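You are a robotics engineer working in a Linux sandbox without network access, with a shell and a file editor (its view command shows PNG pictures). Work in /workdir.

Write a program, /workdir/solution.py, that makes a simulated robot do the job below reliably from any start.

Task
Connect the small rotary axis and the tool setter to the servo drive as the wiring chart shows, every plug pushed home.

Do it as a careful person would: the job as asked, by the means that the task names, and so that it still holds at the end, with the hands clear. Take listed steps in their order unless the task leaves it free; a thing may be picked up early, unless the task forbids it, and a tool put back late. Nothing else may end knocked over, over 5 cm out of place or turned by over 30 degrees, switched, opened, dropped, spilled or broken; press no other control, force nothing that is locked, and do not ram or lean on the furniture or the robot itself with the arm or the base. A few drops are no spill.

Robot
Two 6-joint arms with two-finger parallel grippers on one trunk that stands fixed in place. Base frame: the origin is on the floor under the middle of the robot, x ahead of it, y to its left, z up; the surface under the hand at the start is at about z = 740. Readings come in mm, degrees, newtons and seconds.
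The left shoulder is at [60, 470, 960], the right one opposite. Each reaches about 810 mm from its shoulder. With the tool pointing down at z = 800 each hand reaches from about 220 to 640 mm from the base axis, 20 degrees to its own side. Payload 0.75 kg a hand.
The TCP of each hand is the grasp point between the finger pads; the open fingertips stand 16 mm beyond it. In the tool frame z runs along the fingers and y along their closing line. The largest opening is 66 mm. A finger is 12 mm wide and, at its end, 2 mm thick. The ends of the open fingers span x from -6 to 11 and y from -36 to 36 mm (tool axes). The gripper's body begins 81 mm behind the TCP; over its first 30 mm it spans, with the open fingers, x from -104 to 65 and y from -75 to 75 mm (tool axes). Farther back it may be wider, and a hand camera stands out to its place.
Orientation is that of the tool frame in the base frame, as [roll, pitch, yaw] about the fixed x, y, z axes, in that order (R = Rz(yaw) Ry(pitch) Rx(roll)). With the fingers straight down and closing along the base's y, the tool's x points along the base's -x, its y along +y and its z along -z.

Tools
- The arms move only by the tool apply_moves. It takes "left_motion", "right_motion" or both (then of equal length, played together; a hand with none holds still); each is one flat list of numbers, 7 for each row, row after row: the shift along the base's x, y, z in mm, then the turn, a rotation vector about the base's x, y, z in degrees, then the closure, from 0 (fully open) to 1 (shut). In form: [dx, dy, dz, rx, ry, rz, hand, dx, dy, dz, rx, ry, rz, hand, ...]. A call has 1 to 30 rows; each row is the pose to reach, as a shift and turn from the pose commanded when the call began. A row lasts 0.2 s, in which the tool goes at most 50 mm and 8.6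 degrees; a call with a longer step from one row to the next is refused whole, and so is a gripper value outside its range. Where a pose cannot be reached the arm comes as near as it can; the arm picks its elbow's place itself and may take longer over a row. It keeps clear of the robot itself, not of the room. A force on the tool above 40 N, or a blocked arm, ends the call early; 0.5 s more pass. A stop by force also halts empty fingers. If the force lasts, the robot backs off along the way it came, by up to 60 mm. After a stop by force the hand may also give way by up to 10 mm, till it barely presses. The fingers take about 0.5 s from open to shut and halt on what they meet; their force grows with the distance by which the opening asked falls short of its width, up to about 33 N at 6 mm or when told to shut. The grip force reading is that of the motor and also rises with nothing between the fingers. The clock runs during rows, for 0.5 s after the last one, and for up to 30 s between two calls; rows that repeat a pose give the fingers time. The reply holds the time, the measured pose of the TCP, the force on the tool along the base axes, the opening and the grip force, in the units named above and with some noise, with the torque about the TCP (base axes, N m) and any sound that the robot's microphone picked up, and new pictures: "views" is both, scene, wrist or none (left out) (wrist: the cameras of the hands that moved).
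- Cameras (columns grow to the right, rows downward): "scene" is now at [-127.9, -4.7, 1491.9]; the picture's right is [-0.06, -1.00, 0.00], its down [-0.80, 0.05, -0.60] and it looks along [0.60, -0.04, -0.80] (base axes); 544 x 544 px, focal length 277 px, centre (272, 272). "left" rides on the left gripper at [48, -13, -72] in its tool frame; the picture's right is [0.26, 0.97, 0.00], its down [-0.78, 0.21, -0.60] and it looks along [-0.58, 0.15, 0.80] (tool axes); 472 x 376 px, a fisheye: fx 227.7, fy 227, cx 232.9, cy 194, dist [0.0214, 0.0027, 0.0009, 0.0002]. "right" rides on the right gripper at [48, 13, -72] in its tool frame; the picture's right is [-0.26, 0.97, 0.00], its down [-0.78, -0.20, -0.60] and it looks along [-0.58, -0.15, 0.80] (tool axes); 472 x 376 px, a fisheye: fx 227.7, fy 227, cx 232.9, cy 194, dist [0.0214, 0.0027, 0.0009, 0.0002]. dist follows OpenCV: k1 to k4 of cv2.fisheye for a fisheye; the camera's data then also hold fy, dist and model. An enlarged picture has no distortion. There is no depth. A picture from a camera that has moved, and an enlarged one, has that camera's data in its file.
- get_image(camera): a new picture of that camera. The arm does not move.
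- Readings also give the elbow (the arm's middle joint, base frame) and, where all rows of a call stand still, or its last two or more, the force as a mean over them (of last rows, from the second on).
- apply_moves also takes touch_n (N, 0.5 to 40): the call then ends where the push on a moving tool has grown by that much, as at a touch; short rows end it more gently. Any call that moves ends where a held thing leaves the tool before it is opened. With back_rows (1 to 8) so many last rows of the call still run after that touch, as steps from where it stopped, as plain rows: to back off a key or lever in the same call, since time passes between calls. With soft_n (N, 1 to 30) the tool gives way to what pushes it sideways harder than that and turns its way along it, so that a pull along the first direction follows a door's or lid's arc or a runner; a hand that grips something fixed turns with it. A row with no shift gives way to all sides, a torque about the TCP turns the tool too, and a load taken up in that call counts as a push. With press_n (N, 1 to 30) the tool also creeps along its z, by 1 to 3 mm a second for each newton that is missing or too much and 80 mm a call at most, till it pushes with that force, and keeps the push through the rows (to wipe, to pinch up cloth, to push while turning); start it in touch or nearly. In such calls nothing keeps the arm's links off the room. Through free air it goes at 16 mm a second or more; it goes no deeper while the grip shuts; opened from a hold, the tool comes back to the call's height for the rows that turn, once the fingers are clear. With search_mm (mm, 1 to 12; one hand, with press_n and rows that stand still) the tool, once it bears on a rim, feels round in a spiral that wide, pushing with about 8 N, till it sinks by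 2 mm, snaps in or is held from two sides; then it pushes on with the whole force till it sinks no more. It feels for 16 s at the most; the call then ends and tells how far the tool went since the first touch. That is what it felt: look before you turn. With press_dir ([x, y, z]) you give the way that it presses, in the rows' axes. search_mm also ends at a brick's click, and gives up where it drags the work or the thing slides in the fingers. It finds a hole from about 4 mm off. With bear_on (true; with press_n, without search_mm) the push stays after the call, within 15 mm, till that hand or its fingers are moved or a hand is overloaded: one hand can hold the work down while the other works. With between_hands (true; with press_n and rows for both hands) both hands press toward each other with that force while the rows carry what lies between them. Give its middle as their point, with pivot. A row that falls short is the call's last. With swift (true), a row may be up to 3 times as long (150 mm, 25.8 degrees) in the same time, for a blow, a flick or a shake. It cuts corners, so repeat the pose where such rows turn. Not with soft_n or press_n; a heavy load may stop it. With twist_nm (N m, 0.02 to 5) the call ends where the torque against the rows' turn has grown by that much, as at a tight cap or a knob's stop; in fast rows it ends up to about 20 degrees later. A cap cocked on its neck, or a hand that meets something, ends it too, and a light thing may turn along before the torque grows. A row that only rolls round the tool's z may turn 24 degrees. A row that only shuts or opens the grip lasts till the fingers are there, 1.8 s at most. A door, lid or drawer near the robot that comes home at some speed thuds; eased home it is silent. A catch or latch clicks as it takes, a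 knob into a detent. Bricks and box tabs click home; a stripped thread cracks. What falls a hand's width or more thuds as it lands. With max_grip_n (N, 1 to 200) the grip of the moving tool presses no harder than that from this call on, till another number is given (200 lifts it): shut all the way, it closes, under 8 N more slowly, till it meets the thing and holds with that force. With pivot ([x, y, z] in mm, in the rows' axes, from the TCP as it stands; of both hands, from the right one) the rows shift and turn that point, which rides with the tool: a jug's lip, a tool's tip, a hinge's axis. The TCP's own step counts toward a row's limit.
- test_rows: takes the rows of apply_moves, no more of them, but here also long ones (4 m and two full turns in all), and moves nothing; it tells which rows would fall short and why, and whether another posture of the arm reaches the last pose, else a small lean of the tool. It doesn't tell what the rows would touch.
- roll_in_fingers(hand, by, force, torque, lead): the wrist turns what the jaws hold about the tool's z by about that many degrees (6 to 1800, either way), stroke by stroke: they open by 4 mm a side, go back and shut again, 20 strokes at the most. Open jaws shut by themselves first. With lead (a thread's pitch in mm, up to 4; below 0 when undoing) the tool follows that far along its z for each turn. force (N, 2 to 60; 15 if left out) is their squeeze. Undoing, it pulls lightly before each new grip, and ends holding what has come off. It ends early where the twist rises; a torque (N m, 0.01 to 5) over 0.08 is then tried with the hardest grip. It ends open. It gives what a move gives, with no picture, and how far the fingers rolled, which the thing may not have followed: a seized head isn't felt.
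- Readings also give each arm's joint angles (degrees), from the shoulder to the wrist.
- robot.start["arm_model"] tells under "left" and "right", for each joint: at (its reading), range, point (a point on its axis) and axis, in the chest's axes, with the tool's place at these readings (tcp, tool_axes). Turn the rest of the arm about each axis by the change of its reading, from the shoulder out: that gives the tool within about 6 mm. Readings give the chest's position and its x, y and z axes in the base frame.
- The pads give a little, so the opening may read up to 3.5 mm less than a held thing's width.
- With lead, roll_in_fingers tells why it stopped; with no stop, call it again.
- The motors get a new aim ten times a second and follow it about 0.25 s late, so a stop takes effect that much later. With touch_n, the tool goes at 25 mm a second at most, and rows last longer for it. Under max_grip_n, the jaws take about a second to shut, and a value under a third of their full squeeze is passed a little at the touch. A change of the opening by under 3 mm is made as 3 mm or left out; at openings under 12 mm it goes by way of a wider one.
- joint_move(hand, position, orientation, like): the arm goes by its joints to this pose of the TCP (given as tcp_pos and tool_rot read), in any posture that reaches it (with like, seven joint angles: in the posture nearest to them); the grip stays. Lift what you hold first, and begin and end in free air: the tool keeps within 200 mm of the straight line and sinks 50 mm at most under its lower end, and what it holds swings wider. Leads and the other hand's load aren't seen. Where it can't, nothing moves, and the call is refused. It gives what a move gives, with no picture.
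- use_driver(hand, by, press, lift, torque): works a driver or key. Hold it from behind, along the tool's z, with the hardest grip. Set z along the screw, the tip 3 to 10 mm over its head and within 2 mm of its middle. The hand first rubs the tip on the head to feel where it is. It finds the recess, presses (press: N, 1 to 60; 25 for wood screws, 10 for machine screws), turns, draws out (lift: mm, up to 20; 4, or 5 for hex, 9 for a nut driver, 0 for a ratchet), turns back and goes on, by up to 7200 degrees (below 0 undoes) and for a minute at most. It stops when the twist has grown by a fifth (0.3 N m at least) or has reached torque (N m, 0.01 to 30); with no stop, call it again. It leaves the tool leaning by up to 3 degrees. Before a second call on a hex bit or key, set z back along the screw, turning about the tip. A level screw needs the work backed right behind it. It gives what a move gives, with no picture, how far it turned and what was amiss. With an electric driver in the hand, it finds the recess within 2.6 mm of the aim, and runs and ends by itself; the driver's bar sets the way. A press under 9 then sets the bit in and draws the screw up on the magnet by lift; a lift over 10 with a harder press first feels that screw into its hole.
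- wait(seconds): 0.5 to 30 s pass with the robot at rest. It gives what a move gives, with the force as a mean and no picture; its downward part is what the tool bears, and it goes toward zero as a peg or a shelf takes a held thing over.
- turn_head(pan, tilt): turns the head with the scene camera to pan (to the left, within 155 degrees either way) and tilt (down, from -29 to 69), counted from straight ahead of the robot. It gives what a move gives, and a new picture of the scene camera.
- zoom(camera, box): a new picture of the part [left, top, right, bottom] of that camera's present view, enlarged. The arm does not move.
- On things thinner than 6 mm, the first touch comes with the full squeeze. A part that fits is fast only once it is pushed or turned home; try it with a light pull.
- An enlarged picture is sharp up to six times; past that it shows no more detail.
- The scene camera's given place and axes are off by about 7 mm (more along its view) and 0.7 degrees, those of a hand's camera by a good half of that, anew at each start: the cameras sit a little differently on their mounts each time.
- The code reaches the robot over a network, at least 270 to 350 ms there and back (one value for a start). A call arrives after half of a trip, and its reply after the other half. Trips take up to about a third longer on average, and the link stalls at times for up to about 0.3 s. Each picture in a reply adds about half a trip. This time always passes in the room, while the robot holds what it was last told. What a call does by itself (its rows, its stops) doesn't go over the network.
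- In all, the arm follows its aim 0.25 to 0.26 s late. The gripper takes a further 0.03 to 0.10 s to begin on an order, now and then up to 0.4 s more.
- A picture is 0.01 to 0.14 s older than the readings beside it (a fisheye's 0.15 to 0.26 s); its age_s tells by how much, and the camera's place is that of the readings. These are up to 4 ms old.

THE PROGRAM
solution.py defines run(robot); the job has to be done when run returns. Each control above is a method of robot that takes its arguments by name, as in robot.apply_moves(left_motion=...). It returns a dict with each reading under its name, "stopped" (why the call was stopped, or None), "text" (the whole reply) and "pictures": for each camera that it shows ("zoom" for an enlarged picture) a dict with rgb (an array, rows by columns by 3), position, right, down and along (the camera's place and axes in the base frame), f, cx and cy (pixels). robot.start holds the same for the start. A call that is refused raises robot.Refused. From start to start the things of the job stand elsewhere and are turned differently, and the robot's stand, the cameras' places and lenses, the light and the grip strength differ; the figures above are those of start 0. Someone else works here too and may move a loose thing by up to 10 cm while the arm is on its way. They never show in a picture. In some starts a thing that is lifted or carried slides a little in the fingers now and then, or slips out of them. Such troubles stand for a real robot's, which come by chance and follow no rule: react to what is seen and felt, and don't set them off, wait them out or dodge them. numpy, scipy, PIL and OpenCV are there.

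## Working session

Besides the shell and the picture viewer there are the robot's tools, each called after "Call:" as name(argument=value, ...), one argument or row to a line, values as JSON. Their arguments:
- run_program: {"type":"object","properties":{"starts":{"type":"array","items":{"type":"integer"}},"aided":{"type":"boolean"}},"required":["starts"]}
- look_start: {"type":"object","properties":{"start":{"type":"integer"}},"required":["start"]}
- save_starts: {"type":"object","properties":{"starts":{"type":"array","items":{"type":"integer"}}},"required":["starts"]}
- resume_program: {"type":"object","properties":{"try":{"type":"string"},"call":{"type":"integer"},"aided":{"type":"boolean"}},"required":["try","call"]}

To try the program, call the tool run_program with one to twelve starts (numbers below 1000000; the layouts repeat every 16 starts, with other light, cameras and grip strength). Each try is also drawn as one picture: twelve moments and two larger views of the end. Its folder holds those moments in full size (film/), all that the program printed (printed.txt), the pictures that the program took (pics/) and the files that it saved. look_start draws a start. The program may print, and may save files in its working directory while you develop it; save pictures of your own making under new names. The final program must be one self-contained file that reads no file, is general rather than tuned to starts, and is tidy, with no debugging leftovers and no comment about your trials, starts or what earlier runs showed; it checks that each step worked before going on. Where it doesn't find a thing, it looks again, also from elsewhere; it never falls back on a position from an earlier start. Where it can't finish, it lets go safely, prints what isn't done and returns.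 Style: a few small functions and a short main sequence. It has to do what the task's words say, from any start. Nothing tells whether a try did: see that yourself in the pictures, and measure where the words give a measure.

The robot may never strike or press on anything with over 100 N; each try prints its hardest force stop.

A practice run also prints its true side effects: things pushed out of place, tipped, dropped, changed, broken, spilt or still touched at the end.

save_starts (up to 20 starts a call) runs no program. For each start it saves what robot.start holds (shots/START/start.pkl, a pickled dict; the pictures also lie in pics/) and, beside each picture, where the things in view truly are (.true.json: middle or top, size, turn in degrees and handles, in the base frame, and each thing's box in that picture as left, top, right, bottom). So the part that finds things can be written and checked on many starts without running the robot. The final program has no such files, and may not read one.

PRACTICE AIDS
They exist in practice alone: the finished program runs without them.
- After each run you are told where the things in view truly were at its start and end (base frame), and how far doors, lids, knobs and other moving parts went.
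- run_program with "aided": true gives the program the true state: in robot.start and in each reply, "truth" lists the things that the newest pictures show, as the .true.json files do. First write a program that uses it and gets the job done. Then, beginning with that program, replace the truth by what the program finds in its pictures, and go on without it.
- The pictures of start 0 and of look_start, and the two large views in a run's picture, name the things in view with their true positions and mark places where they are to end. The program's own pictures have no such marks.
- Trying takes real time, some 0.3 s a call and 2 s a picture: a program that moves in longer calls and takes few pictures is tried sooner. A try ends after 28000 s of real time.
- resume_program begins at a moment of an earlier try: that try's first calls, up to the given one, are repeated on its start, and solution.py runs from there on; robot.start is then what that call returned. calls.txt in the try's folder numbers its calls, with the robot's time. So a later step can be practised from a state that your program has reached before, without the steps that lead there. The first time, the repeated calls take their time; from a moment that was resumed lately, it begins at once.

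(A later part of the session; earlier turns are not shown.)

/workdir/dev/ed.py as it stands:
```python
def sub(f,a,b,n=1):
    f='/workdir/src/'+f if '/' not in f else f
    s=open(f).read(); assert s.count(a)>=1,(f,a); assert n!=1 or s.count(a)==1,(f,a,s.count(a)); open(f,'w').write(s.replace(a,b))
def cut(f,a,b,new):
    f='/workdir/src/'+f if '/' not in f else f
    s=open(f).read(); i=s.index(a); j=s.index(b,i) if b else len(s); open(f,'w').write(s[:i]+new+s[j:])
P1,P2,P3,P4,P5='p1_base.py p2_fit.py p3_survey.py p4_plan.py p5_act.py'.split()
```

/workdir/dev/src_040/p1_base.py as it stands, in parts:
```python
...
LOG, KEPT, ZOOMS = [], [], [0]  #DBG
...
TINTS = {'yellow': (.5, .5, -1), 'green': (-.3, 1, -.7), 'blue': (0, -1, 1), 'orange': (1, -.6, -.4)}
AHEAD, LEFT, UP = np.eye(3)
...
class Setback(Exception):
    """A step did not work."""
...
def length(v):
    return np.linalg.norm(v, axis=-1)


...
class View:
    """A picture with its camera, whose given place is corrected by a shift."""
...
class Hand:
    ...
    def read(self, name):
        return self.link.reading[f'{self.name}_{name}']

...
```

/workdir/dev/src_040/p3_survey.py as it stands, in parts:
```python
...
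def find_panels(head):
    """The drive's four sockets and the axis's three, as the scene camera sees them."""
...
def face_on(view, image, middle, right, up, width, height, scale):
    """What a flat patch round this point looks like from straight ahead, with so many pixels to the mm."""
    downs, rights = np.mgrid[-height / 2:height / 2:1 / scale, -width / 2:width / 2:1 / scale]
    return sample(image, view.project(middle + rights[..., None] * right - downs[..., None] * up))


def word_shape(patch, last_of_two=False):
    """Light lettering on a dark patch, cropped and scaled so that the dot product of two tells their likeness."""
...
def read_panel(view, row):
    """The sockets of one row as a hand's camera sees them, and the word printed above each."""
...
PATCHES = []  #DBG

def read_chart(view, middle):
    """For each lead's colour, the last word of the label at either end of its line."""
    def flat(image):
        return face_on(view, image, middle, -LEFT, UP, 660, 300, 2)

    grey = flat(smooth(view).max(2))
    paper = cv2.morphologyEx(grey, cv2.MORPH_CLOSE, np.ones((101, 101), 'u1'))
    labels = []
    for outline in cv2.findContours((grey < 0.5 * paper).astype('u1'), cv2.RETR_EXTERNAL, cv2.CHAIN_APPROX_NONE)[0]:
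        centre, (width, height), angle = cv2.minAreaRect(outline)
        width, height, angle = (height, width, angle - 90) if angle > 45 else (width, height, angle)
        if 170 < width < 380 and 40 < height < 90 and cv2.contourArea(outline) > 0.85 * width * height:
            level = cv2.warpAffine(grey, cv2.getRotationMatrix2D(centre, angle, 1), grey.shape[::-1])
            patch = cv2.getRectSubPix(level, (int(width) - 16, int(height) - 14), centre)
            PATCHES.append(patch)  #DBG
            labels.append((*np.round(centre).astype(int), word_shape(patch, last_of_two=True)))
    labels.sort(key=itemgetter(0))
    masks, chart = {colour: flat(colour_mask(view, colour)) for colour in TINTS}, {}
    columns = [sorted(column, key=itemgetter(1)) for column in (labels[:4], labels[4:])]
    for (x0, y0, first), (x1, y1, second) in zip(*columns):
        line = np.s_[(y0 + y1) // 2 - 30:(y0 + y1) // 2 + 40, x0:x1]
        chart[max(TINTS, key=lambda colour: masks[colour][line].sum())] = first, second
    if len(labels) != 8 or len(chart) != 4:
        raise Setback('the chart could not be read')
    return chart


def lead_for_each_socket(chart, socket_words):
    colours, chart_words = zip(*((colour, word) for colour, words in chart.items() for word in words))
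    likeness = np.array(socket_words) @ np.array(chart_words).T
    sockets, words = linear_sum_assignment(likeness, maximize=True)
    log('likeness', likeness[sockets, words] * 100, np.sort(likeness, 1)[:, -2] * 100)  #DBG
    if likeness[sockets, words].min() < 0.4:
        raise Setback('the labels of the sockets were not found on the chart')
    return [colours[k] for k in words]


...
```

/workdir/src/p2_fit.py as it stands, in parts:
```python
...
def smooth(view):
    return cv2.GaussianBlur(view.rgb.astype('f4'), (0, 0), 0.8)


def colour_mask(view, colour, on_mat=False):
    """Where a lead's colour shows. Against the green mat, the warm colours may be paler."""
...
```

Call:
run_program(
  starts=[160,161,162,163,164,165,166,167,168,169,170,171],
)

```text
start 160: the program ran to its end; ended at 703 s after 419 calls; force stops 0; side effects: none; picture: runs/041_start160/film.png
truly, at the start (base frame, mm): orange lead middle [417.0, -2.0, 744.0]; orange plug middle [360.0, 233.0, 748.0], turned 15.0 degrees; orange plug middle [477.0, -235.0, 748.0], turned 8.0 degrees; green lead middle [337.0, -83.0, 743.0]; green plug middle [323.0, 159.0, 748.0], turned 3.0 degrees; green plug middle [352.0, -325.0, 748.0], turned 3.0 degrees; blue lead middle [453.0, -103.0, 743.0]; blue plug middle [460.0, 137.0, 748.0], turned 3.0 degrees; blue plug middle [447.0, -343.0, 748.0], turned 2.0 degrees; yellow lead middle [455.0, 131.0, 744.0]; yellow plug middle [471.0, -29.0, 751.0], turned 66.0 degrees
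truly, at the end (base frame, mm): orange lead middle [375.0, -150.0, 755.0]; orange plug middle [487.0, -70.0, 787.0], turned -91.0 degrees; orange plug middle [487.0, -260.0, 789.0], turned 87.0 degrees; green lead middle [401.0, -138.0, 763.0]; green plug middle [487.0, 37.0, 788.0], turned -89.0 degrees; green plug middle [487.0, -314.0, 788.0], turned 89.0 degrees; blue lead middle [425.0, -115.0, 758.0]; blue plug middle [486.0, -16.0, 788.0], turned -94.0 degrees; blue plug middle [487.0, -206.0, 789.0], turned 89.0 degrees; yellow lead middle [438.0, 179.0, 754.0]; yellow plug middle [487.0, 92.0, 788.0], turned 85.0 degrees; stepped top jaw middle [343.0, 445.0, 760.0], turned 3.0 degrees; master jaw middle [335.0, 530.0, 759.0], turned -6.0 degrees; stepped top jaw middle [428.0, 445.0, 760.0], turned -4.0 degrees; master jaw middle [420.0, 530.0, 759.0], turned 7.0 degrees; stepped top jaw middle [513.0, 445.0, 760.0], turned 9.0 degrees
the labels of the sockets were not found on the chart
the labels of the sockets were not found on the chart
All seven plugs are home.

start 161: the program ran to its end; ended at 521 s after 310 calls; force stops 0; side effects: none; picture: runs/041_start161/film.png
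truly, at the start (base frame, mm): orange lead middle [235.0, 22.0, 743.0]; orange plug middle [234.0, 265.0, 748.0], turned 0.0 degrees; orange plug middle [237.0, -220.0, 748.0], turned 0.0 degrees; green lead middle [275.0, 109.0, 743.0]; green plug middle [271.0, 351.0, 748.0], turned 1.0 degrees; green plug middle [280.0, -134.0, 748.0], turned 1.0 degrees; blue lead middle [383.0, 130.0, 743.0]; blue plug middle [384.0, 373.0, 748.0], turned 0.0 degrees; blue plug middle [382.0, -112.0, 748.0], turned 0.0 degrees; yellow lead middle [390.0, 243.0, 746.0]; yellow plug middle [389.0, 87.0, 748.0], turned -2.0 degrees; wiring chart middle [675.0, -5.0, 873.0], turned -86.0 degrees; stepped top jaw middle [378.0, 545.0, 760.0], turned -4.0 degrees; stepped top jaw middle [293.0, 545.0, 760.0], turned 3.0 degrees
truly, at the end (base frame, mm): orange lead middle [315.0, -80.0, 760.0]; orange plug middle [437.0, 29.0, 789.0], turned -90.0 degrees; orange plug middle [437.0, -160.0, 788.0], turned -99.0 degrees; green lead middle [352.0, -41.0, 767.0]; green plug middle [437.0, 137.0, 789.0], turned -97.0 degrees; green plug middle [437.0, -214.0, 788.0], turned 90.0 degrees; blue lead middle [319.0, -20.0, 756.0]; blue plug middle [437.0, 84.0, 788.0], turned -92.0 degrees; blue plug middle [437.0, -106.0, 788.0], turned 91.0 degrees; yellow lead middle [383.0, 271.0, 756.0]; yellow plug middle [436.0, 190.0, 789.0], turned 89.0 degrees; stepped top jaw middle [293.0, 545.0, 760.0], turned 3.0 degrees; rest pad middle [327.0, -627.0, 761.0], turned -90.0 degrees; locating pin middle [373.0, -627.0, 769.0], turned -90.0 degrees; stepped top jaw middle [378.0, 545.0, 760.0], turned -4.0 degrees; heel post middle [327.0, -669.0, 771.0], turned -90.0 degrees
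All seven plugs are home.

start 162: the program ran to its end; ended at 603 s after 353 calls; force stops 0; side effects: none; picture: runs/041_start162/film.png
truly, at the start (base frame, mm): orange lead middle [326.0, 118.0, 743.0]; orange plug middle [276.0, 355.0, 748.0], turned 12.0 degrees; orange plug middle [377.0, -119.0, 748.0], turned 12.0 degrees; green lead middle [261.0, -33.0, 743.0]; green plug middle [272.0, 210.0, 748.0], turned -3.0 degrees; green plug middle [250.0, -275.0, 748.0], turned -3.0 degrees; blue lead middle [418.0, -48.0, 743.0]; blue plug middle [416.0, 194.0, 748.0], turned 1.0 degrees; blue plug middle [421.0, -291.0, 748.0], turned 1.0 degrees; yellow lead middle [395.0, 247.0, 744.0]; yellow plug middle [400.0, 92.0, 748.0], turned -1.0 degrees; wiring chart middle [672.0, 58.0, 873.0], turned -90.0 degrees
truly, at the end (base frame, mm): orange lead middle [319.0, -59.0, 756.0]; orange plug middle [437.0, 30.0, 788.0], turned -94.0 degrees; orange plug middle [437.0, -160.0, 788.0], turned 87.0 degrees; green lead middle [351.0, -41.0, 766.0]; green plug middle [436.0, 137.0, 789.0], turned -98.0 degrees; green plug middle [437.0, -214.0, 789.0], turned 83.0 degrees; blue lead middle [342.0, -23.0, 757.0]; blue plug middle [437.0, 83.0, 789.0], turned -97.0 degrees; blue plug middle [436.0, -106.0, 788.0], turned 93.0 degrees; yellow lead middle [387.0, 273.0, 753.0]; yellow plug middle [437.0, 191.0, 788.0], turned 91.0 degrees; stepped top jaw middle [293.0, 545.0, 760.0], turned 3.0 degrees; stepped top jaw middle [378.0, 545.0, 760.0], turned -4.0 degrees; rest pad middle [327.0, -627.0, 761.0], turned -90.0 degrees; locating pin middle [373.0, -627.0, 769.0], turned -90.0 degrees; master jaw middle [285.0, 630.0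, 759.0], turned -6.0 degrees
All seven plugs are home.

start 163: the program ran to its end; ended at 486 s after 284 calls; force stops 0; side effects: none; picture: runs/041_start163/film.png
truly, at the start (base frame, mm): orange lead middle [301.0, 37.0, 743.0]; orange plug middle [304.0, 280.0, 748.0], turned -1.0 degrees; orange plug middle [298.0, -205.0, 748.0], turned -1.0 degrees; green lead middle [375.0, 20.0, 743.0]; green plug middle [361.0, 262.0, 748.0], turned 3.0 degrees; green plug middle [388.0, -222.0, 748.0], turned 3.0 degrees; blue lead middle [454.0, 61.0, 743.0]; blue plug middle [452.0, 303.0, 748.0], turned 0.0 degrees; blue plug middle [455.0, -182.0, 748.0], turned 0.0 degrees; yellow lead middle [498.0, 218.0, 744.0]; yellow plug middle [477.0, 51.0, 748.0], turned -3.0 degrees
truly, at the end (base frame, mm): orange lead middle [419.0, -62.0, 760.0]; orange plug middle [537.0, 30.0, 789.0], turned -96.0 degrees; orange plug middle [537.0, -160.0, 789.0], turned 82.0 degrees; green lead middle [451.0, -41.0, 765.0]; green plug middle [537.0, 137.0, 788.0], turned -88.0 degrees; green plug middle [537.0, -214.0, 788.0], turned 88.0 degrees; blue lead middle [419.0, -27.0, 756.0]; blue plug middle [537.0, 83.0, 789.0], turned -95.0 degrees; blue plug middle [537.0, -106.0, 788.0], turned 92.0 degrees; yellow lead middle [481.0, 259.0, 754.0]; yellow plug middle [537.0, 191.0, 788.0], turned 91.0 degrees; stepped top jaw middle [393.0, 545.0, 760.0], turned 3.0 degrees; rest pad middle [427.0, -627.0, 761.0], turned -90.0 degrees; heel post middle [427.0, -669.0, 771.0], turned -90.0 degrees; master jaw middle [385.0, 630.0, 759.0], turned -6.0 degrees; stepped top jaw middle [478.0, 545.0, 760.0], turned -4.0 degrees
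All seven plugs are home.

start 164: the program ran to its end; ended at 565 s after 324 calls; force stops 0; side effects: none; picture: runs/041_start164/film.png
truly, at the start (base frame, mm): orange lead middle [332.0, 29.0, 745.0]; orange plug middle [339.0, 270.0, 749.0], turned -6.0 degrees; orange plug middle [334.0, -210.0, 748.0], turned 0.0 degrees; green lead middle [340.0, 131.0, 743.0]; green plug middle [299.0, 369.0, 748.0], turned 11.0 degrees; green plug middle [378.0, -106.0, 748.0], turned 4.0 degrees; blue lead middle [532.0, 2.0, 743.0]; blue plug middle [536.0, 246.0, 748.0], turned -4.0 degrees; blue plug middle [538.0, -241.0, 748.0], turned 0.0 degrees; yellow lead middle [520.0, 238.0, 744.0]; yellow plug middle [508.0, 66.0, 748.0], turned 8.0 degrees
truly, at the end (base frame, mm): orange lead middle [420.0, -1.0, 759.0]; orange plug middle [537.0, 79.0, 789.0], turned -98.0 degrees; orange plug middle [537.0, -110.0, 789.0], turned 82.0 degrees; green lead middle [448.0, 9.0, 770.0]; green plug middle [537.0, 187.0, 788.0], turned 86.0 degrees; green plug middle [537.0, -164.0, 787.0], turned 93.0 degrees; blue lead middle [423.0, 36.0, 757.0]; blue plug middle [537.0, 133.0, 788.0], turned -91.0 degrees; blue plug middle [537.0, -56.0, 789.0], turned 82.0 degrees; yellow lead middle [478.0, 302.0, 755.0]; yellow plug middle [537.0, 241.0, 789.0], turned 89.0 degrees; stepped top jaw middle [393.0, 595.0, 760.0], turned 3.0 degrees; rest pad middle [427.0, -577.0, 761.0], turned -90.0 degrees; heel post middle [427.0, -619.0, 771.0], turned -90.0 degrees; locating pin middle [473.0, -577.0, 769.0], turned -90.0 degrees; master jaw middle [385.0, 680.0, 759.0], turned -6.0 degrees
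All seven plugs are home.

start 165: the program ran to its end; ended at 622 s after 377 calls; force stops 0; side effects: none; picture: runs/041_start165/film.png
truly, at the start (base frame, mm): orange lead middle [293.0, 72.0, 743.0]; orange plug middle [298.0, 314.0, 748.0], turned -1.0 degrees; orange plug middle [289.0, -171.0, 748.0], turned -1.0 degrees; green lead middle [382.0, -26.0, 743.0]; green plug middle [327.0, 210.0, 748.0], turned 13.0 degrees; green plug middle [436.0, -262.0, 748.0], turned 13.0 degrees; blue lead middle [480.0, -102.0, 743.0]; blue plug middle [488.0, 140.0, 748.0], turned -2.0 degrees; blue plug middle [472.0, -345.0, 748.0], turned -2.0 degrees; yellow lead middle [446.0, 181.0, 744.0]; yellow plug middle [435.0, 17.0, 748.0], turned -4.0 degrees; wiring chart middle [728.0, -12.0, 873.0], turned -87.0 degrees
truly, at the end (base frame, mm): orange lead middle [366.0, -129.0, 760.0]; orange plug middle [487.0, -19.0, 788.0], turned -95.0 degrees; orange plug middle [487.0, -210.0, 788.0], turned 90.0 degrees; green lead middle [410.0, -91.0, 758.0]; green plug middle [487.0, 87.0, 789.0], turned -102.0 degrees; green plug middle [487.0, -264.0, 789.0], turned 87.0 degrees; blue lead middle [368.0, -75.0, 761.0]; blue plug middle [487.0, 33.0, 788.0], turned -90.0 degrees; blue plug middle [487.0, -156.0, 788.0], turned 89.0 degrees; yellow lead middle [436.0, 223.0, 754.0]; yellow plug middle [487.0, 141.0, 789.0], turned 89.0 degrees; stepped top jaw middle [343.0, 495.0, 760.0], turned 3.0 degrees; master jaw middle [335.0, 580.0, 759.0], turned -6.0 degrees; stepped top jaw middle [428.0, 495.0, 760.0], turned -4.0 degrees; master jaw middle [420.0, 580.0, 759.0], turned 7.0 degrees; rest pad middle [377.0, -677.0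, 761.0], turned -90.0 degrees
All seven plugs are home.

start 166: the program ran to its end; ended at 604 s after 349 calls; force stops 0; side effects: none; picture: runs/041_start166/film.png
truly, at the start (base frame, mm): orange lead middle [261.0, 52.0, 743.0]; orange plug middle [271.0, 294.0, 748.0], turned -2.0 degrees; orange plug middle [250.0, -190.0, 748.0], turned -2.0 degrees; green lead middle [406.0, 123.0, 744.0]; green plug middle [374.0, 355.0, 748.0], turned 11.0 degrees; green plug middle [467.0, -96.0, 748.0], turned 22.0 degrees; blue lead middle [418.0, -38.0, 744.0]; blue plug middle [385.0, 188.0, 748.0], turned -18.0 degrees; blue plug middle [472.0, -269.0, 748.0], turned 11.0 degrees; yellow lead middle [454.0, 250.0, 744.0]; yellow plug middle [490.0, 102.0, 748.0], turned 23.0 degrees; wiring chart middle [735.0, 9.0, 873.0], turned -89.0 degrees
truly, at the end (base frame, mm): orange lead middle [367.0, -81.0, 759.0]; orange plug middle [487.0, 29.0, 788.0], turned -92.0 degrees; orange plug middle [487.0, -160.0, 788.0], turned 84.0 degrees; green lead middle [409.0, -39.0, 760.0]; green plug middle [487.0, 137.0, 788.0], turned -91.0 degrees; green plug middle [487.0, -214.0, 788.0], turned 89.0 degrees; blue lead middle [386.0, 3.0, 759.0]; blue plug middle [487.0, 83.0, 787.0], turned -92.0 degrees; blue plug middle [487.0, -106.0, 788.0], turned -90.0 degrees; yellow lead middle [440.0, 281.0, 756.0]; yellow plug middle [486.0, 191.0, 789.0], turned -85.0 degrees; stepped top jaw middle [343.0, 545.0, 760.0], turned 3.0 degrees; rest pad middle [377.0, -627.0, 761.0], turned -90.0 degrees; locating pin middle [423.0, -627.0, 769.0], turned -90.0 degrees; heel post middle [377.0, -669.0, 771.0], turned -90.0 degrees; stepped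 top jaw middle [428.0, 545.0, 760.0], turned -4.0 degrees
the yellow plug has moved too far in the fingers
All seven plugs are home.

start 167: the program ran to its end; ended at 637 s after 381 calls; force stops 0; side effects: none; picture: runs/041_start167/film.png
truly, at the start (base frame, mm): orange lead middle [250.0, -103.0, 743.0]; orange plug middle [240.0, 139.0, 748.0], turned 2.0 degrees; orange plug middle [260.0, -345.0, 748.0], turned 2.0 degrees; green lead middle [451.0, -101.0, 743.0]; green plug middle [471.0, 141.0, 748.0], turned -5.0 degrees; green plug middle [430.0, -343.0, 748.0], turned -5.0 degrees; blue lead middle [352.0, -70.0, 743.0]; blue plug middle [316.0, 170.0, 748.0], turned 8.0 degrees; blue plug middle [388.0, -310.0, 748.0], turned 8.0 degrees; yellow lead middle [449.0, 120.0, 744.0]; yellow plug middle [433.0, -47.0, 748.0], turned -1.0 degrees; wiring chart middle [727.0, -32.0, 873.0], turned -93.0 degrees
truly, at the end (base frame, mm): orange lead middle [363.0, -172.0, 761.0]; orange plug middle [487.0, -70.0, 787.0], turned -92.0 degrees; orange plug middle [486.0, -260.0, 788.0], turned 88.0 degrees; green lead middle [424.0, -137.0, 760.0]; green plug middle [487.0, 38.0, 788.0], turned -92.0 degrees; green plug middle [487.0, -314.0, 789.0], turned 87.0 degrees; blue lead middle [366.0, -127.0, 760.0]; blue plug middle [487.0, -17.0, 788.0], turned -91.0 degrees; blue plug middle [487.0, -206.0, 789.0], turned 86.0 degrees; yellow lead middle [435.0, 173.0, 753.0]; yellow plug middle [487.0, 91.0, 788.0], turned 89.0 degrees; stepped top jaw middle [343.0, 445.0, 760.0], turned 3.0 degrees; master jaw middle [335.0, 530.0, 759.0], turned -6.0 degrees; stepped top jaw middle [428.0, 445.0, 760.0], turned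 -4.0 degrees; master jaw middle [420.0, 530.0, 759.0], turned 7.0 degrees; stepped top jaw middle [513.0, 445.0, 760.0], turned 9.0 degrees
All seven plugs are home.

start 168: the program ran to its end; ended at 576 s after 344 calls; force stops 0; side effects: none; picture: runs/041_start168/film.png
truly, at the start (base frame, mm): orange lead middle [277.0, 121.0, 743.0]; orange plug middle [265.0, 363.0, 748.0], turned 3.0 degrees; orange plug middle [288.0, -121.0, 748.0], turned 2.0 degrees; green lead middle [291.0, 13.0, 744.0]; green plug middle [327.0, 250.0, 748.0], turned -9.0 degrees; green plug middle [249.0, -225.0, 748.0], turned -6.0 degrees; blue lead middle [356.0, -28.0, 743.0]; blue plug middle [373.0, 214.0, 748.0], turned -4.0 degrees; blue plug middle [339.0, -270.0, 748.0], turned -4.0 degrees; yellow lead middle [462.0, 220.0, 744.0]; yellow plug middle [464.0, 55.0, 748.0], turned -6.0 degrees; wiring chart middle [731.0, -3.0, 873.0], turned -91.0 degrees
truly, at the end (base frame, mm): orange lead middle [364.0, -77.0, 760.0]; orange plug middle [487.0, 29.0, 789.0], turned -95.0 degrees; orange plug middle [486.0, -160.0, 787.0], turned 97.0 degrees; green lead middle [401.0, -43.0, 765.0]; green plug middle [487.0, 137.0, 788.0], turned -93.0 degrees; green plug middle [487.0, -214.0, 788.0], turned 89.0 degrees; blue lead middle [368.0, -20.0, 756.0]; blue plug middle [487.0, 83.0, 787.0], turned 85.0 degrees; blue plug middle [487.0, -106.0, 788.0], turned 88.0 degrees; yellow lead middle [436.0, 273.0, 754.0]; yellow plug middle [487.0, 191.0, 789.0], turned 86.0 degrees; stepped top jaw middle [343.0, 545.0, 760.0], turned 3.0 degrees; rest pad middle [377.0, -627.0, 761.0], turned -90.0 degrees; locating pin middle [423.0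, -627.0, 769.0], turned -90.0 degrees; heel post middle [377.0, -669.0, 771.0], turned -90.0 degrees; stepped top jaw middle [428.0, 545.0, 760.0], turned -4.0 degrees
the green plug has moved too far in the fingers
All seven plugs are home.

start 169: the program ran to its end; ended at 721 s after 422 calls; force stops 0; side effects: none; picture: runs/041_start169/film.png
truly, at the start (base frame, mm): orange lead middle [261.0, 28.0, 743.0]; orange plug middle [272.0, 270.0, 748.0], turned -3.0 degrees; orange plug middle [250.0, -214.0, 748.0], turned -3.0 degrees; green lead middle [404.0, 100.0, 744.0]; green plug middle [359.0, 333.0, 748.0], turned 18.0 degrees; green plug middle [456.0, -130.0, 748.0], turned 12.0 degrees; blue lead middle [414.0, -4.0, 743.0]; blue plug middle [407.0, 232.0, 748.0], turned 8.0 degrees; blue plug middle [399.0, -242.0, 748.0], turned 0.0 degrees; yellow lead middle [467.0, 194.0, 744.0]; yellow plug middle [448.0, 23.0, 748.0], turned -6.0 degrees; wiring chart middle [730.0, 70.0, 873.0], turned -92.0 degrees; stepped top jaw middle [343.0, 545.0, 760.0], turned 3.0 degrees; stepped top jaw middle [428.0, 545.0, 760.0], turned -4.0 degrees
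truly, at the end (base frame, mm): orange lead middle [366.0, -82.0, 759.0]; orange plug middle [487.0, 29.0, 787.0], turned -84.0 degrees; orange plug middle [487.0, -160.0, 788.0], turned 91.0 degrees; green lead middle [401.0, -42.0, 764.0]; green plug middle [487.0, 136.0, 788.0], turned -92.0 degrees; green plug middle [486.0, -214.0, 788.0], turned 93.0 degrees; blue lead middle [374.0, -17.0, 757.0]; blue plug middle [487.0, 83.0, 788.0], turned -89.0 degrees; blue plug middle [487.0, -106.0, 788.0], turned 91.0 degrees; yellow lead middle [435.0, 233.0, 760.0]; yellow plug middle [487.0, 190.0, 789.0], turned 82.0 degrees; stepped top jaw middle [343.0, 545.0, 760.0], turned 3.0 degrees; master jaw middle [335.0, 630.0, 759.0], turned -6.0 degrees; stepped top jaw middle [428.0, 545.0, 760.0], turned -4.0 degrees; rest pad middle [377.0, -627.0, 761.0], turned -90.0 degrees; locating pin middle [423.0, -627.0, 769.0], turned -90.0 degrees
All seven plugs are home.

start 170: the program ran to its end; ended at 582 s after 346 calls; force stops 0; side effects: none; picture: runs/041_start170/film.png
truly, at the start (base frame, mm): orange lead middle [322.0, 172.0, 743.0]; orange plug middle [389.0, 405.0, 748.0], turned -16.0 degrees; orange plug middle [257.0, -61.0, 748.0], turned -15.0 degrees; green lead middle [326.0, 77.0, 744.0]; green plug middle [323.0, 318.0, 748.0], turned 8.0 degrees; green plug middle [321.0, -165.0, 748.0], turned 0.0 degrees; blue lead middle [418.0, 35.0, 743.0]; blue plug middle [456.0, 275.0, 748.0], turned -9.0 degrees; blue plug middle [381.0, -204.0, 748.0], turned -9.0 degrees; yellow lead middle [463.0, 261.0, 747.0]; yellow plug middle [480.0, 96.0, 748.0], turned 7.0 degrees; wiring chart middle [719.0, 60.0,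 873.0], turned -91.0 degrees
truly, at the end (base frame, mm): orange lead middle [366.0, -26.0, 758.0]; orange plug middle [487.0, 79.0, 789.0], turned -97.0 degrees; orange plug middle [487.0, -110.0, 787.0], turned -96.0 degrees; green lead middle [403.0, 10.0, 760.0]; green plug middle [486.0, 188.0, 789.0], turned -99.0 degrees; green plug middle [486.0, -164.0, 787.0], turned 96.0 degrees; blue lead middle [408.0, 17.0, 761.0]; blue plug middle [487.0, 133.0, 788.0], turned -89.0 degrees; blue plug middle [487.0, -56.0, 789.0], turned 85.0 degrees; yellow lead middle [432.0, 317.0, 754.0]; yellow plug middle [487.0, 240.0, 788.0], turned 88.0 degrees; rest pad middle [377.0, -577.0, 761.0], turned -90.0 degrees; heel post middle [377.0, -619.0, 771.0], turned -90.0 degrees; locating pin middle [423.0, -577.0, 769.0], turned -90.0 degrees; stepped top jaw middle [343.0, 595.0, 760.0], turned 3.0 degrees; stepped top jaw middle [428.0, 595.0, 760.0], turned -4.0 degrees
All seven plugs are home.

start 171: the program ran to its end; ended at 731 s after 464 calls; force stops 0; side effects: none; picture: runs/041_start171/film.png
truly, at the start (base frame, mm): orange lead middle [347.0, 172.0, 743.0]; orange plug middle [340.0, 414.0, 748.0], turned 2.0 degrees; orange plug middle [354.0, -71.0, 748.0], turned 2.0 degrees; green lead middle [479.0, 166.0, 743.0]; green plug middle [469.0, 406.0, 748.0], turned 3.0 degrees; green plug middle [497.0, -73.0, 748.0], turned 8.0 degrees; blue lead middle [437.0, 76.0, 743.0]; blue plug middle [371.0, 311.0, 748.0], turned 16.0 degrees; blue plug middle [503.0, -159.0, 748.0], turned 20.0 degrees; yellow lead middle [510.0, 273.0, 747.0]; yellow plug middle [542.0, 116.0, 748.0], turned 14.0 degrees
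truly, at the end (base frame, mm): orange lead middle [414.0, -14.0, 761.0]; orange plug middle [537.0, 79.0, 788.0], turned -90.0 degrees; orange plug middle [537.0, -110.0, 788.0], turned 90.0 degrees; green lead middle [456.0, 7.0, 757.0]; green plug middle [537.0, 186.0, 789.0], turned -94.0 degrees; green plug middle [537.0, -164.0, 787.0], turned 92.0 degrees; blue lead middle [417.0, 37.0, 758.0]; blue plug middle [537.0, 133.0, 789.0], turned -95.0 degrees; blue plug middle [537.0, -56.0, 788.0], turned 94.0 degrees; yellow lead middle [481.0, 318.0, 756.0]; yellow plug middle [537.0, 241.0, 788.0], turned 87.0 degrees; stepped top jaw middle [393.0, 595.0, 760.0], turned 3.0 degrees; rest pad middle [427.0, -577.0, 761.0], turned -90.0 degrees; heel post middle [427.0, -619.0, 771.0], turned -90.0 degrees; locating pin middle [473.0, -577.0, 769.0], turned -90.0 degrees; master jaw middle [385.0, 680.0, 759.0], turned -6.0 degrees
a plug was not carried freely: stopped in row 5 (right hand): the held thing left the tool; the commanded pose is now the measured one
All seven plugs are home.
```

```bash
cd /workdir; ls runs/041_start160/pics | head -40; head -60 runs/041_start160/calls.txt | cut -c1-140; grep -h likeness runs/0[34]*/log.txt | python3 -c "
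import sys,re,numpy as np
r=[]
for l in sys.stdin:
    a,b=[np.array(x.split(),float) for x in re.findall(r'\[(.*?)\]',l)]
    r.append((a.min(),(a-b).min()))
r=np.array(r); print(len(r)); print(np.sort(r[:,0])[:20]); print(np.sort(r[:,1])[:20])"
```

```text
000_left.json
000_left.png
000_right.json
000_right.png
000_scene.json
000_scene.png
004_scene.json
004_scene.png
005_zoom.json
005_zoom.png
006_zoom.json
006_zoom.png
007_zoom.json
007_zoom.png
008_zoom.json
008_zoom.png
009_zoom.json
009_zoom.png
010_zoom.json
010_zoom.png
013_zoom.json
013_zoom.png
017_zoom.json
017_zoom.png
022_zoom.json
022_zoom.png
026_zoom.json
026_zoom.png
030_scene.json
030_scene.png
031_zoom.json
031_zoom.png
032_zoom.json
032_zoom.png
033_zoom.json
033_zoom.png
034_zoom.json
034_zoom.png
035_zoom.json
035_zoom.png
1 2.9 s apply_moves
2 5.2 s apply_moves
3 6.6 s turn_head
4 7.2 s zoom
5 7.8 s zoom
6 8.4 s zoom
7 8.9 s zoom
8 9.5 s zoom
9 10.2 s zoom
10 13.8 s apply_moves
11 14.3 s zoom
12 17.9 s apply_moves
13 19.2 s apply_moves
14 19.5 s zoom
15 20.9 s apply_moves
16 24.8 s apply_moves
17 27.8 s apply_moves
18 28.2 s zoom
19 30.4 s apply_moves
20 31.7 s apply_moves
21 32.1 s zoom
22 33.5 s apply_moves
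23 36.0 s apply_moves
24 37.4 s turn_head
25 37.9 s zoom
26 38.4 s zoom
27 39.0 s zoom
28 39.5 s zoom
29 40.1 s zoom
30 40.7 s zoom
31 44.0 s apply_moves
32 44.3 s zoom
33 48.0 s apply_moves
34 49.3 s apply_moves
35 49.7 s zoom
36 51.2 s apply_moves
37 55.0 s apply_moves
38 57.8 s apply_moves
39 58.2 s zoom
40 60.4 s apply_moves
41 61.7 s apply_moves
42 62.0 s zoom
43 63.5 s apply_moves
44 66.0 s apply_moves
45 67.5 s turn_head
46 68.1 s zoom
47 68.6 s zoom
48 69.2 s zoom
49 69.7 s zoom
50 70.3 s zoom
51 70.8 s zoom
52 74.3 s apply_moves
53 74.7 s zoom
54 78.6 s apply_moves
55 79.8 s apply_moves
56 80.2 s zoom
57 81.6 s apply_moves
58 85.4 s apply_moves
59 88.3 s apply_moves
60 88.6 s zoom
97
[ 6.5  6.9 12.  51.  58.9 59.7 60.6 66.4 69.5 70.1 70.4 70.9 73.5 73.7
 74.2 74.6 74.7 74.8 76.6 77.2]
[-3.  -0.5  7.9  8.   8.7  8.7  8.9  9.5  9.6  9.7  9.7  9.8  9.9  9.9
 10.2 10.2 10.6 10.7 10.7 10.9]
```

```bash
cd /workdir; grep likeness runs/0[34]*/log.txt | python3 -c "
import sys,re,numpy as np
for l in sys.stdin:
    a,b=[np.array(x.split(),float) for x in re.findall(r'\[(.*?)\]',l)]
    if a.min()<72: print(l.strip())"; ls runs/041_start160/pics | grep png | sed -n 10,40p | tr '\n' ' '; python3 - <<'E'
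import cv2,numpy as np
d='runs/041_start160/pics/'
ims=[cv2.imread(d+f'{k:03d}_zoom.png') for k in (10,17,26)]
print([i.shape for i in ims])
cv2.imwrite('dev/a.png',np.hstack([cv2.resize(i,(600,600)) for i in ims]))
E
```

```text
runs/030_start48/log.txt:likeness [92.6 89.7 89.5  6.9 81.9 86.1 87.9] [70.4 72.8 77.3  7.4 16.9 17.1 17.7]
runs/030_start48/log.txt:likeness [93.7 92.6 91.1 12.  85.9 88.8 93. ] [72.1 75.2 77.8  4.1 17.5 14.5 16.7]
runs/033_start74/log.txt:likeness [93.2 92.1 89.3  6.5 92.1 94.2 95.2] [69.  76.9 77.6  9.5 16.6 14.8 15.7]
runs/036_start95/log.txt:likeness [70.4 88.6 85.5 79.8 96.6 96.7 89.4] [60.7 72.7 74.1 53.7 11.  14.9 18.7]
runs/037_start89/log.txt:likeness [79.6 90.2 87.8 85.  94.7 93.  69.5] [65.9 75.  76.6 56.3 16.7 22.  23.8]
runs/037_start98/log.txt:likeness [79.5 85.6 84.6 84.4 93.5 90.1 70.9] [65.8 72.5 70.6 59.9 17.3 24.4 26.5]
runs/038_start124/log.txt:likeness [79.  90.3 87.2 80.4 87.9 88.5 58.9] [66.7 75.2 76.5 56.6 21.7 23.5 23.8]
runs/038_start127/log.txt:likeness [75.  91.7 88.6 84.3 94.3 91.  70.1] [65.5 75.2 76.  54.3 15.5 11.1 19.8]
runs/038_start130/log.txt:likeness [84.1 93.7 91.8 90.3 88.2 92.4 66.4] [67.2 76.1 78.5 60.8 11.6  9.4 16.5]
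runs/039_start77/log.txt:likeness [89.8 93.1 93.8 91.6 82.3 88.4 59.7] [65.1 78.4 79.4 60.9 17.5 15.9 25.1]
runs/040_start152/log.txt:likeness [92.5 95.9 96.6 90.9 72.8 79.5 51. ] [69.2 81.2 81.5 63.8 27.2 13.  22.2]
runs/040_start153/log.txt:likeness [84.6 94.7 90.1 88.2 91.2 89.6 60.6] [69.2 76.2 79.5 61.1 15.8 14.7 22.4]
010_zoom.png 013_zoom.png 017_zoom.png 022_zoom.png 026_zoom.png 030_scene.png 031_zoom.png 032_zoom.png 033_zoom.png 034_zoom.png 035_zoom.png 036_zoom.png 039_zoom.png 043_zoom.png 048_zoom.png 052_zoom.png 056_scene.png 057_zoom.png 058_zoom.png 059_zoom.png 060_zoom.png 061_zoom.png 062_zoom.png 065_zoom.png 069_zoom.png 074_zoom.png 078_zoom.png 082_zoom.png 083_zoom.png 084_zoom.png 088_zoom.png [(544, 544, 3), (472, 472, 3), (472, 472, 3)]
```

View /workdir/dev/a.png

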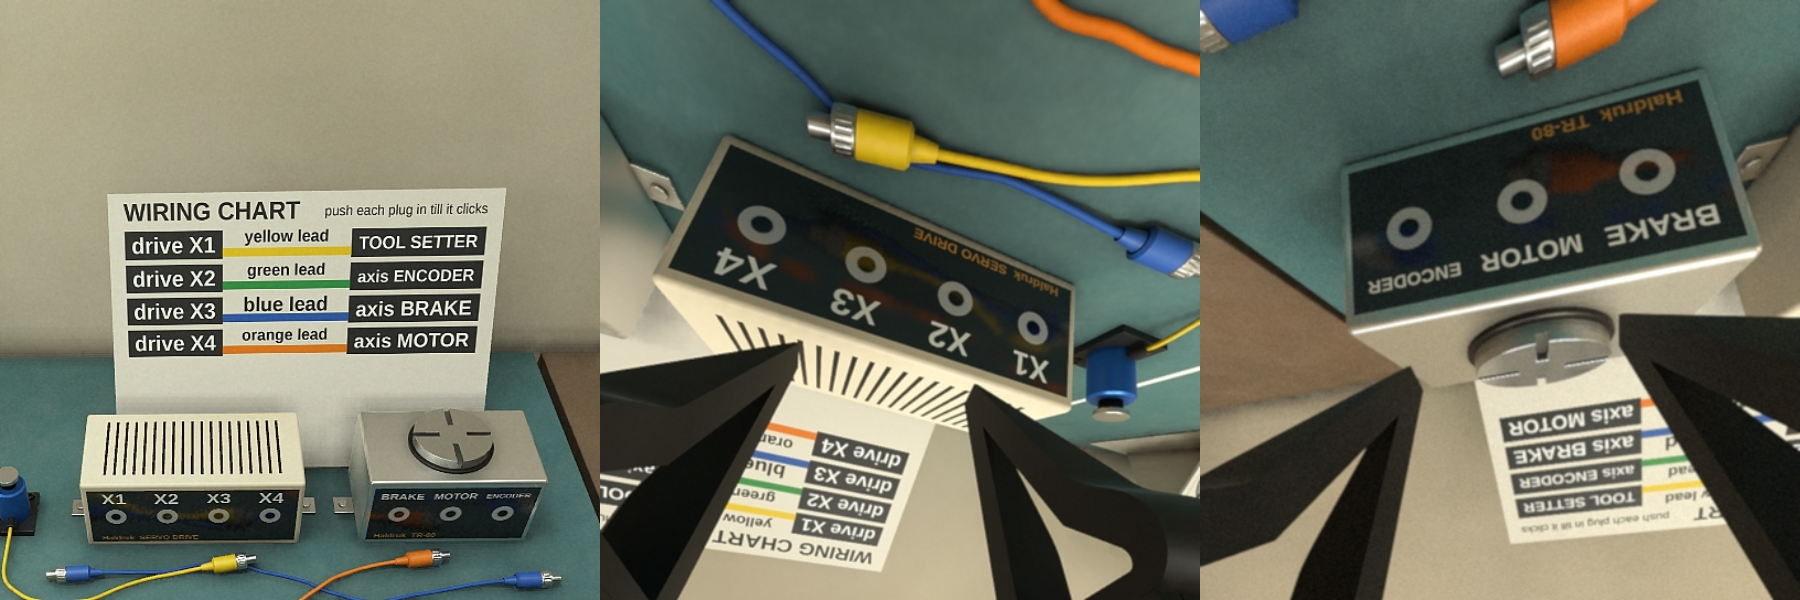

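```bash
cd /workdir; cat dev/ld.py | head -30; cat runs/041_start160/pics/017_zoom.json; cat > dev/t91.py <<'E'
import sys,json,cv2,numpy as np,glob,os
src=''.join(open(f).read() for f in sorted(glob.glob('/workdir/src/p*.py')))
exec(src)
def pic(f):
    j=json.load(open(f[:-4]+'.json')); j['rgb']=cv2.imread(f)[...,::-1].copy(); return j
d='runs/041_start160/pics/'
out=[]
for a,b in ((17,26),(43,52),(69,78)):
    PATCHES.clear()
    for k,row in ((a,np.array([[510,y,786] for y in (92,38,-16,-70)])),(b,np.array([[510,y,786] for y in (-206,-260,-314)]))):
        read_panel(View(pic(d+f'{k:03d}_zoom.png')),row)
    out.append(np.hstack([np.pad(p,3,constant_values=255) for p in PATCHES]))
cv2.imwrite('dev/a.png',np.vstack(out))
E
python3 dev/t91.py
```

```text
import sys,glob,json,pickle,cv2,numpy as np,os
sys.path.insert(0,'/workdir')
NS={}
def src(*parts):
    for f in sorted(glob.glob('/workdir/src/p*.py')):
        exec(compile(open(f).read(),f,'exec'),NS)
    return NS
def runs(pat): return sorted(glob.glob('/workdir/runs/'+pat),key=lambda d:(d.split('_start')[0],int(d.split('_start')[1])))
def view(d,k,pos=None):
    f=sorted(glob.glob(d+'/pics/*_zoom.json'),key=lambda f:int(os.path.basename(f).split('_')[0]))[k-1]; p=json.load(open(f)); p['rgb']=cv2.imread(f[:-4]+'png')[:,:,::-1].copy()
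    v=NS['View'](p,0)
    if pos is not None: v.position=np.array(pos)
    v.number=k
    return v
def kept(d,*names):
    for name,k,pos,*a in pickle.load(open(d+'/out.pkl','rb')):
        if not names or name in names: yield (name,view(d,k,pos),*a)
def draw(v,cs=(),size=400,text=''):
    k=size/len(v.rgb); im=cv2.resize((255*(v.rgb[:,:,::-1]/255)**0.8).astype('u1'),None,fx=k,fy=k,interpolation=cv2.INTER_AREA if k<1 else cv2.INTER_CUBIC)
    for c in cs:
        for q in (v.project(c) if np.shape(c)[-1]==3 else c): cv2.circle(im,tuple(((np.array(q)+.5)*k-.5).round().astype(int)),1,(0,0,255),-1)
    cv2.putText(im,text,(4,16),0,0.55,(0,0,255),2); return im
def sheet(ims,cols,name='a'):
    ims=list(ims)
    while len(ims)%cols: ims.append(np.zeros_like(ims[0]))
    cv2.imwrite(f'/workdir/dev/{name}.png',np.vstack([np.hstack(ims[i:i+cols]) for i in range(0,len(ims),cols)]))
{"position": [376.2, -22.0, 902.4], "right": [-0.195, 0.9651, -0.1751], "down": [0.1752, 0.2099, 0.9619], "along": [0.9651, 0.1569, -0.21], "f": 222.0, "cx": 235.6, "cy": 323.4, "age_s": 0.258}[ WARN:0@0.891] global loadsave.cpp:1063 imwrite_ Unsupported depth image for selected encoder is fallbacked to CV_8U.
```

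View /workdir/dev/a.png

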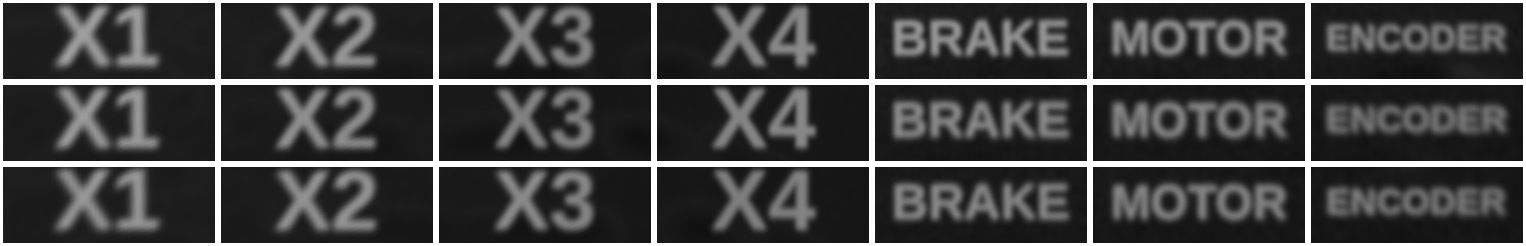

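```bash
cd /workdir; cat > dev/t92.py <<'E'
import sys,json,cv2,numpy as np,glob,os
src=''.join(open(f).read() for f in sorted(glob.glob('/workdir/src/p*.py')))
exec(src)
def pic(f):
    j=json.load(open(f[:-4]+'.json')); j['rgb']=cv2.imread(f)[...,::-1].copy(); return j
d='runs/041_start160/pics/'
class H:
    def __init__(s,k): s.k=k
    def look(s,*a): s.k+=1; return View(pic(d+f'{s.k:03d}_zoom.png'))
out=[]
for k0,a,b in ((4,17,26),(30,43,52),(56,69,78)):
    h=H(k0); rows=find_panels(h); mid=np.vstack(rows).mean(0)+[200,0,130]
    PATCHES.clear(); chart=read_chart(h.look(),mid)
    out.append(np.hstack([np.pad(cv2.resize(p,(200,50)),3,constant_values=255) for p in PATCHES]))
    out.append(np.hstack([np.pad(cv2.resize(w.reshape(12,48),(200,50))*1500+100,3,constant_values=255) for ws in chart.values() for w in ws]))
    words=[]
    for k,row in zip((a,b),rows): words+=read_panel(View(pic(d+f'{k:03d}_zoom.png')),row)[1]
    try: print(lead_for_each_socket(chart,words))
    except Setback as e: print(e)
    print(LOG[-1])
cv2.imwrite('dev/a.png',np.vstack(out).clip(0,255).astype('u1'))
E
python3 dev/t92.py
```

```text
the labels of the sockets were not found on the chart
likeness [97.4 97.6 97.1 96.8 87.6 14.1 79.5] [72.9 77.7 81.5 59.9 16.1 12.3 16.9]
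the labels of the sockets were not found on the chart
likeness [98.1 98.7 96.4 96.7 88.4 14.4 76.4] [74.6 80.1 83.1 62.6 18.4 13.9 19.5]
['yellow', 'green', 'blue', 'orange', 'blue', 'orange', 'green']
likeness [96.  98.3 98.1 98.  82.2 88.9 73.6] [72.5 79.7 84.1 64.5 16.2 14.2 17. ]
```

View /workdir/dev/a.png

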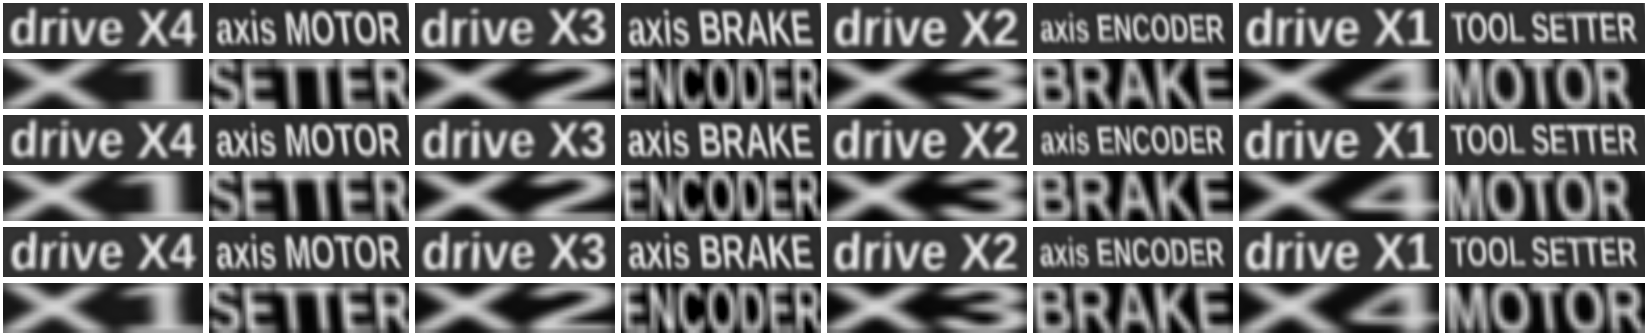

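```bash
cd /workdir; cp -r src dev/src_041; python3 - <<'E'
import sys; sys.path.insert(0,'dev')
from ed import *
cut(P3,'def read_chart(view, middle):','def lead_for_each_socket','''def find_labels(grey):
    """The middle (in pixels) and the last word of each dark label on the chart, from left to right."""
    paper = cv2.morphologyEx(grey, cv2.MORPH_CLOSE, np.ones((101, 101), 'u1'))
    diagonals, labels = np.array([[-1, -1], [1, -1], [1, 1], [-1, 1]]), []
    for outline in cv2.findContours((grey < 0.5 * paper).astype('u1'), cv2.RETR_EXTERNAL, cv2.CHAIN_APPROX_NONE)[0]:
        corners = outline[(outline[:, 0] @ diagonals.T).argmax(0), 0].astype('f4')
        width, height = length(corners[[1, 3]] - corners[0])
        if 170 < width < 380 and 35 < height < 90 and cv2.contourArea(outline) > 0.85 * width * height:
            upright = cv2.getPerspectiveTransform(corners, np.float32([130, 24] + diagonals * [136, 29]))
            patch = cv2.warpPerspective(grey, upright, (260, 48))
            PATCHES.append(patch)  #DBG
            labels.append((*corners.mean(0).astype(int), word_shape(patch, last_of_two=True)))
    return sorted(labels, key=itemgetter(0))


def read_chart(view, middle):
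    """For each lead's colour, the last word of the label at either end of its line."""
    def flat(image):
        return face_on(view, image, middle, -LEFT, UP, 660, 300, 2)

    labels = find_labels(flat(smooth(view).max(2)))
    masks, chart = {colour: flat(colour_mask(view, colour)) for colour in TINTS}, {}
    columns = [sorted(column, key=itemgetter(1)) for column in (labels[:4], labels[4:])]
    for (x0, y0, first), (x1, y1, second) in zip(*columns):
        line = np.s_[(y0 + y1) // 2 - 30:(y0 + y1) // 2 + 40, x0:x1]
        chart[max(TINTS, key=lambda colour: masks[colour][line].sum())] = first, second
    if len(labels) != 8 or len(chart) != 4:
        raise Setback('the chart could not be read')
    return chart


''')
E
python3 dev/t92.py
cat > dev/t93.py <<'E'
import sys,json,cv2,numpy as np,glob,os,re
from multiprocessing import Pool
cv2.setNumThreads(1)
def load(d):
    ns={}; exec(''.join(open(f).read() for f in sorted(glob.glob(d+'/p*.py'))),ns); return ns
NS=[load('/workdir/dev/src_041'),load('/workdir/src')]
def pic(f):
    j=json.load(open(f)); j['rgb']=cv2.imread(f[:-4]+'png')[...,::-1].copy(); return j
def one(d):
    fs=sorted(glob.glob(d+'/pics/*_zoom.json'),key=lambda f:int(os.path.basename(f).split('_')[0]))
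    res=[]
    for ns in NS:
        it=iter(fs)
        class H:
            def look(s,*a): return ns['View'](pic(next(it)))
        try:
            h=H(); rows=ns['find_panels'](h); mid=np.vstack(rows).mean(0)+[200,0,130]
            chart=ns['read_chart'](h.look(),mid); words=[]
            for row in rows:
                v=h.look()
                while abs(v.position[2]-900)>60: v=h.look()
                words+=ns['read_panel'](v,row)[1]
            try: c=ns['lead_for_each_socket'](chart,words)
            except ns['Setback']: c=[]
            a,b=[np.array(x.split(),float) for x in re.findall(r'\[(.*?)\]',ns['LOG'][-1])]
            res.append((''.join(x[0] for x in c),a.min(),round((a-b).min(),1)))
        except Exception as e: res.append((repr(e)[:50],0,0))
    return os.path.basename(d),res
ds=sorted(d for d in glob.glob('/workdir/runs/0[34]*_start*') if os.path.exists(d+'/pics/000_scene.png') and len(glob.glob(d+'/pics/*_zoom.json'))>30)
R=Pool(4).map(one,ds)
print(len(R))
for n,r in R:
    if any(x[0]!='ygbobog' or x[1]<68 for x in r): print(n,r)
for k in (0,1): print(np.sort([r[k][1] for n,r in R])[:20],np.sort([r[k][2] for n,r in R])[:20])
E
nproc; time python3 dev/t93.py
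```

```text
['yellow', 'green', 'blue', 'orange', 'blue', 'orange', 'green']
likeness [97.1 95.4 97.9 93.9 96.8 95.7 81.2] [72.3 77.2 80.7 61.2 14.9 22.1 18.4]
['yellow', 'green', 'blue', 'orange', 'blue', 'orange', 'green']
likeness [97.7 98.3 95.5 97.2 88.6 90.7 68. ] [74.1 80.6 82.3 57.2 19.5 12.4 20. ]
['yellow', 'green', 'blue', 'orange', 'blue', 'orange', 'green']
likeness [96.1 98.8 94.7 97.5 92.9 91.5 76.5] [72.2 75.1 83.7 63.9 17.8 14.7 21. ]
2
106
030_start48 [('', np.float64(6.9), np.float64(-0.5)), ('', np.float64(12.4), np.float64(3.2))]
033_start74 [('', np.float64(6.5), np.float64(-3.0)), ('', np.float64(22.5), np.float64(9.6))]
038_start124 [('ygbobog', np.float64(58.9), np.float64(10.7)), ('ygbobog', np.float64(57.7), np.float64(12.0))]
038_start130 [('ygbobog', np.float64(66.4), np.float64(13.3)), ('ygbobog', np.float64(69.4), np.float64(12.9))]
039_start77 [('ygbobog', np.float64(59.7), np.float64(14.4)), ('ygbobog', np.float64(59.6), np.float64(12.9))]
040_start152 [('ygbobog', np.float64(51.0), np.float64(14.7)), ('ygbobog', np.float64(45.1), np.float64(12.9))]
040_start153 [('ygbobog', np.float64(60.9), np.float64(10.6)), ('ygbobog', np.float64(58.5), np.float64(14.2))]
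041_start160 [('', np.float64(14.1), np.float64(1.8)), ('ygbobog', np.float64(81.2), np.float64(17.2))]
041_start161 [('ygbobog', np.float64(61.1), np.float64(11.5)), ('ygbobog', np.float64(62.5), np.float64(14.1))]
041_start166 [('ygbobog', np.float64(66.5), np.float64(14.3)), ('ygbobog', np.float64(67.4), np.float64(14.5))]
[ 6.5  6.9 14.1 51.  58.9 59.7 60.9 61.1 66.4 66.5 69.5 70.1 70.4 70.9 73.5 73.7 74.2 74.6 74.7 74.8] [-3.  -0.5  1.8  8.   8.7  8.7  8.9  9.5  9.6  9.7  9.7  9.8  9.9  9.9 10.2 10.2 10.3 10.6 10.7 10.7]
[12.4 22.5 45.1 57.7 58.5 59.6 62.5 67.4 68.7 69.4 71.6 72.1 73.3 74.3 76.1 76.2 77.4 77.6 78.4 78.9] [ 3.2  7.5  7.7  9.   9.6  9.6  9.8  9.9 10.4 10.7 10.9 11.  11.  11.2 11.3 11.4 11.5 11.6 11.9 12. ]
real	1m23.178s
user	2m36.149s
sys	0m7.680s
```

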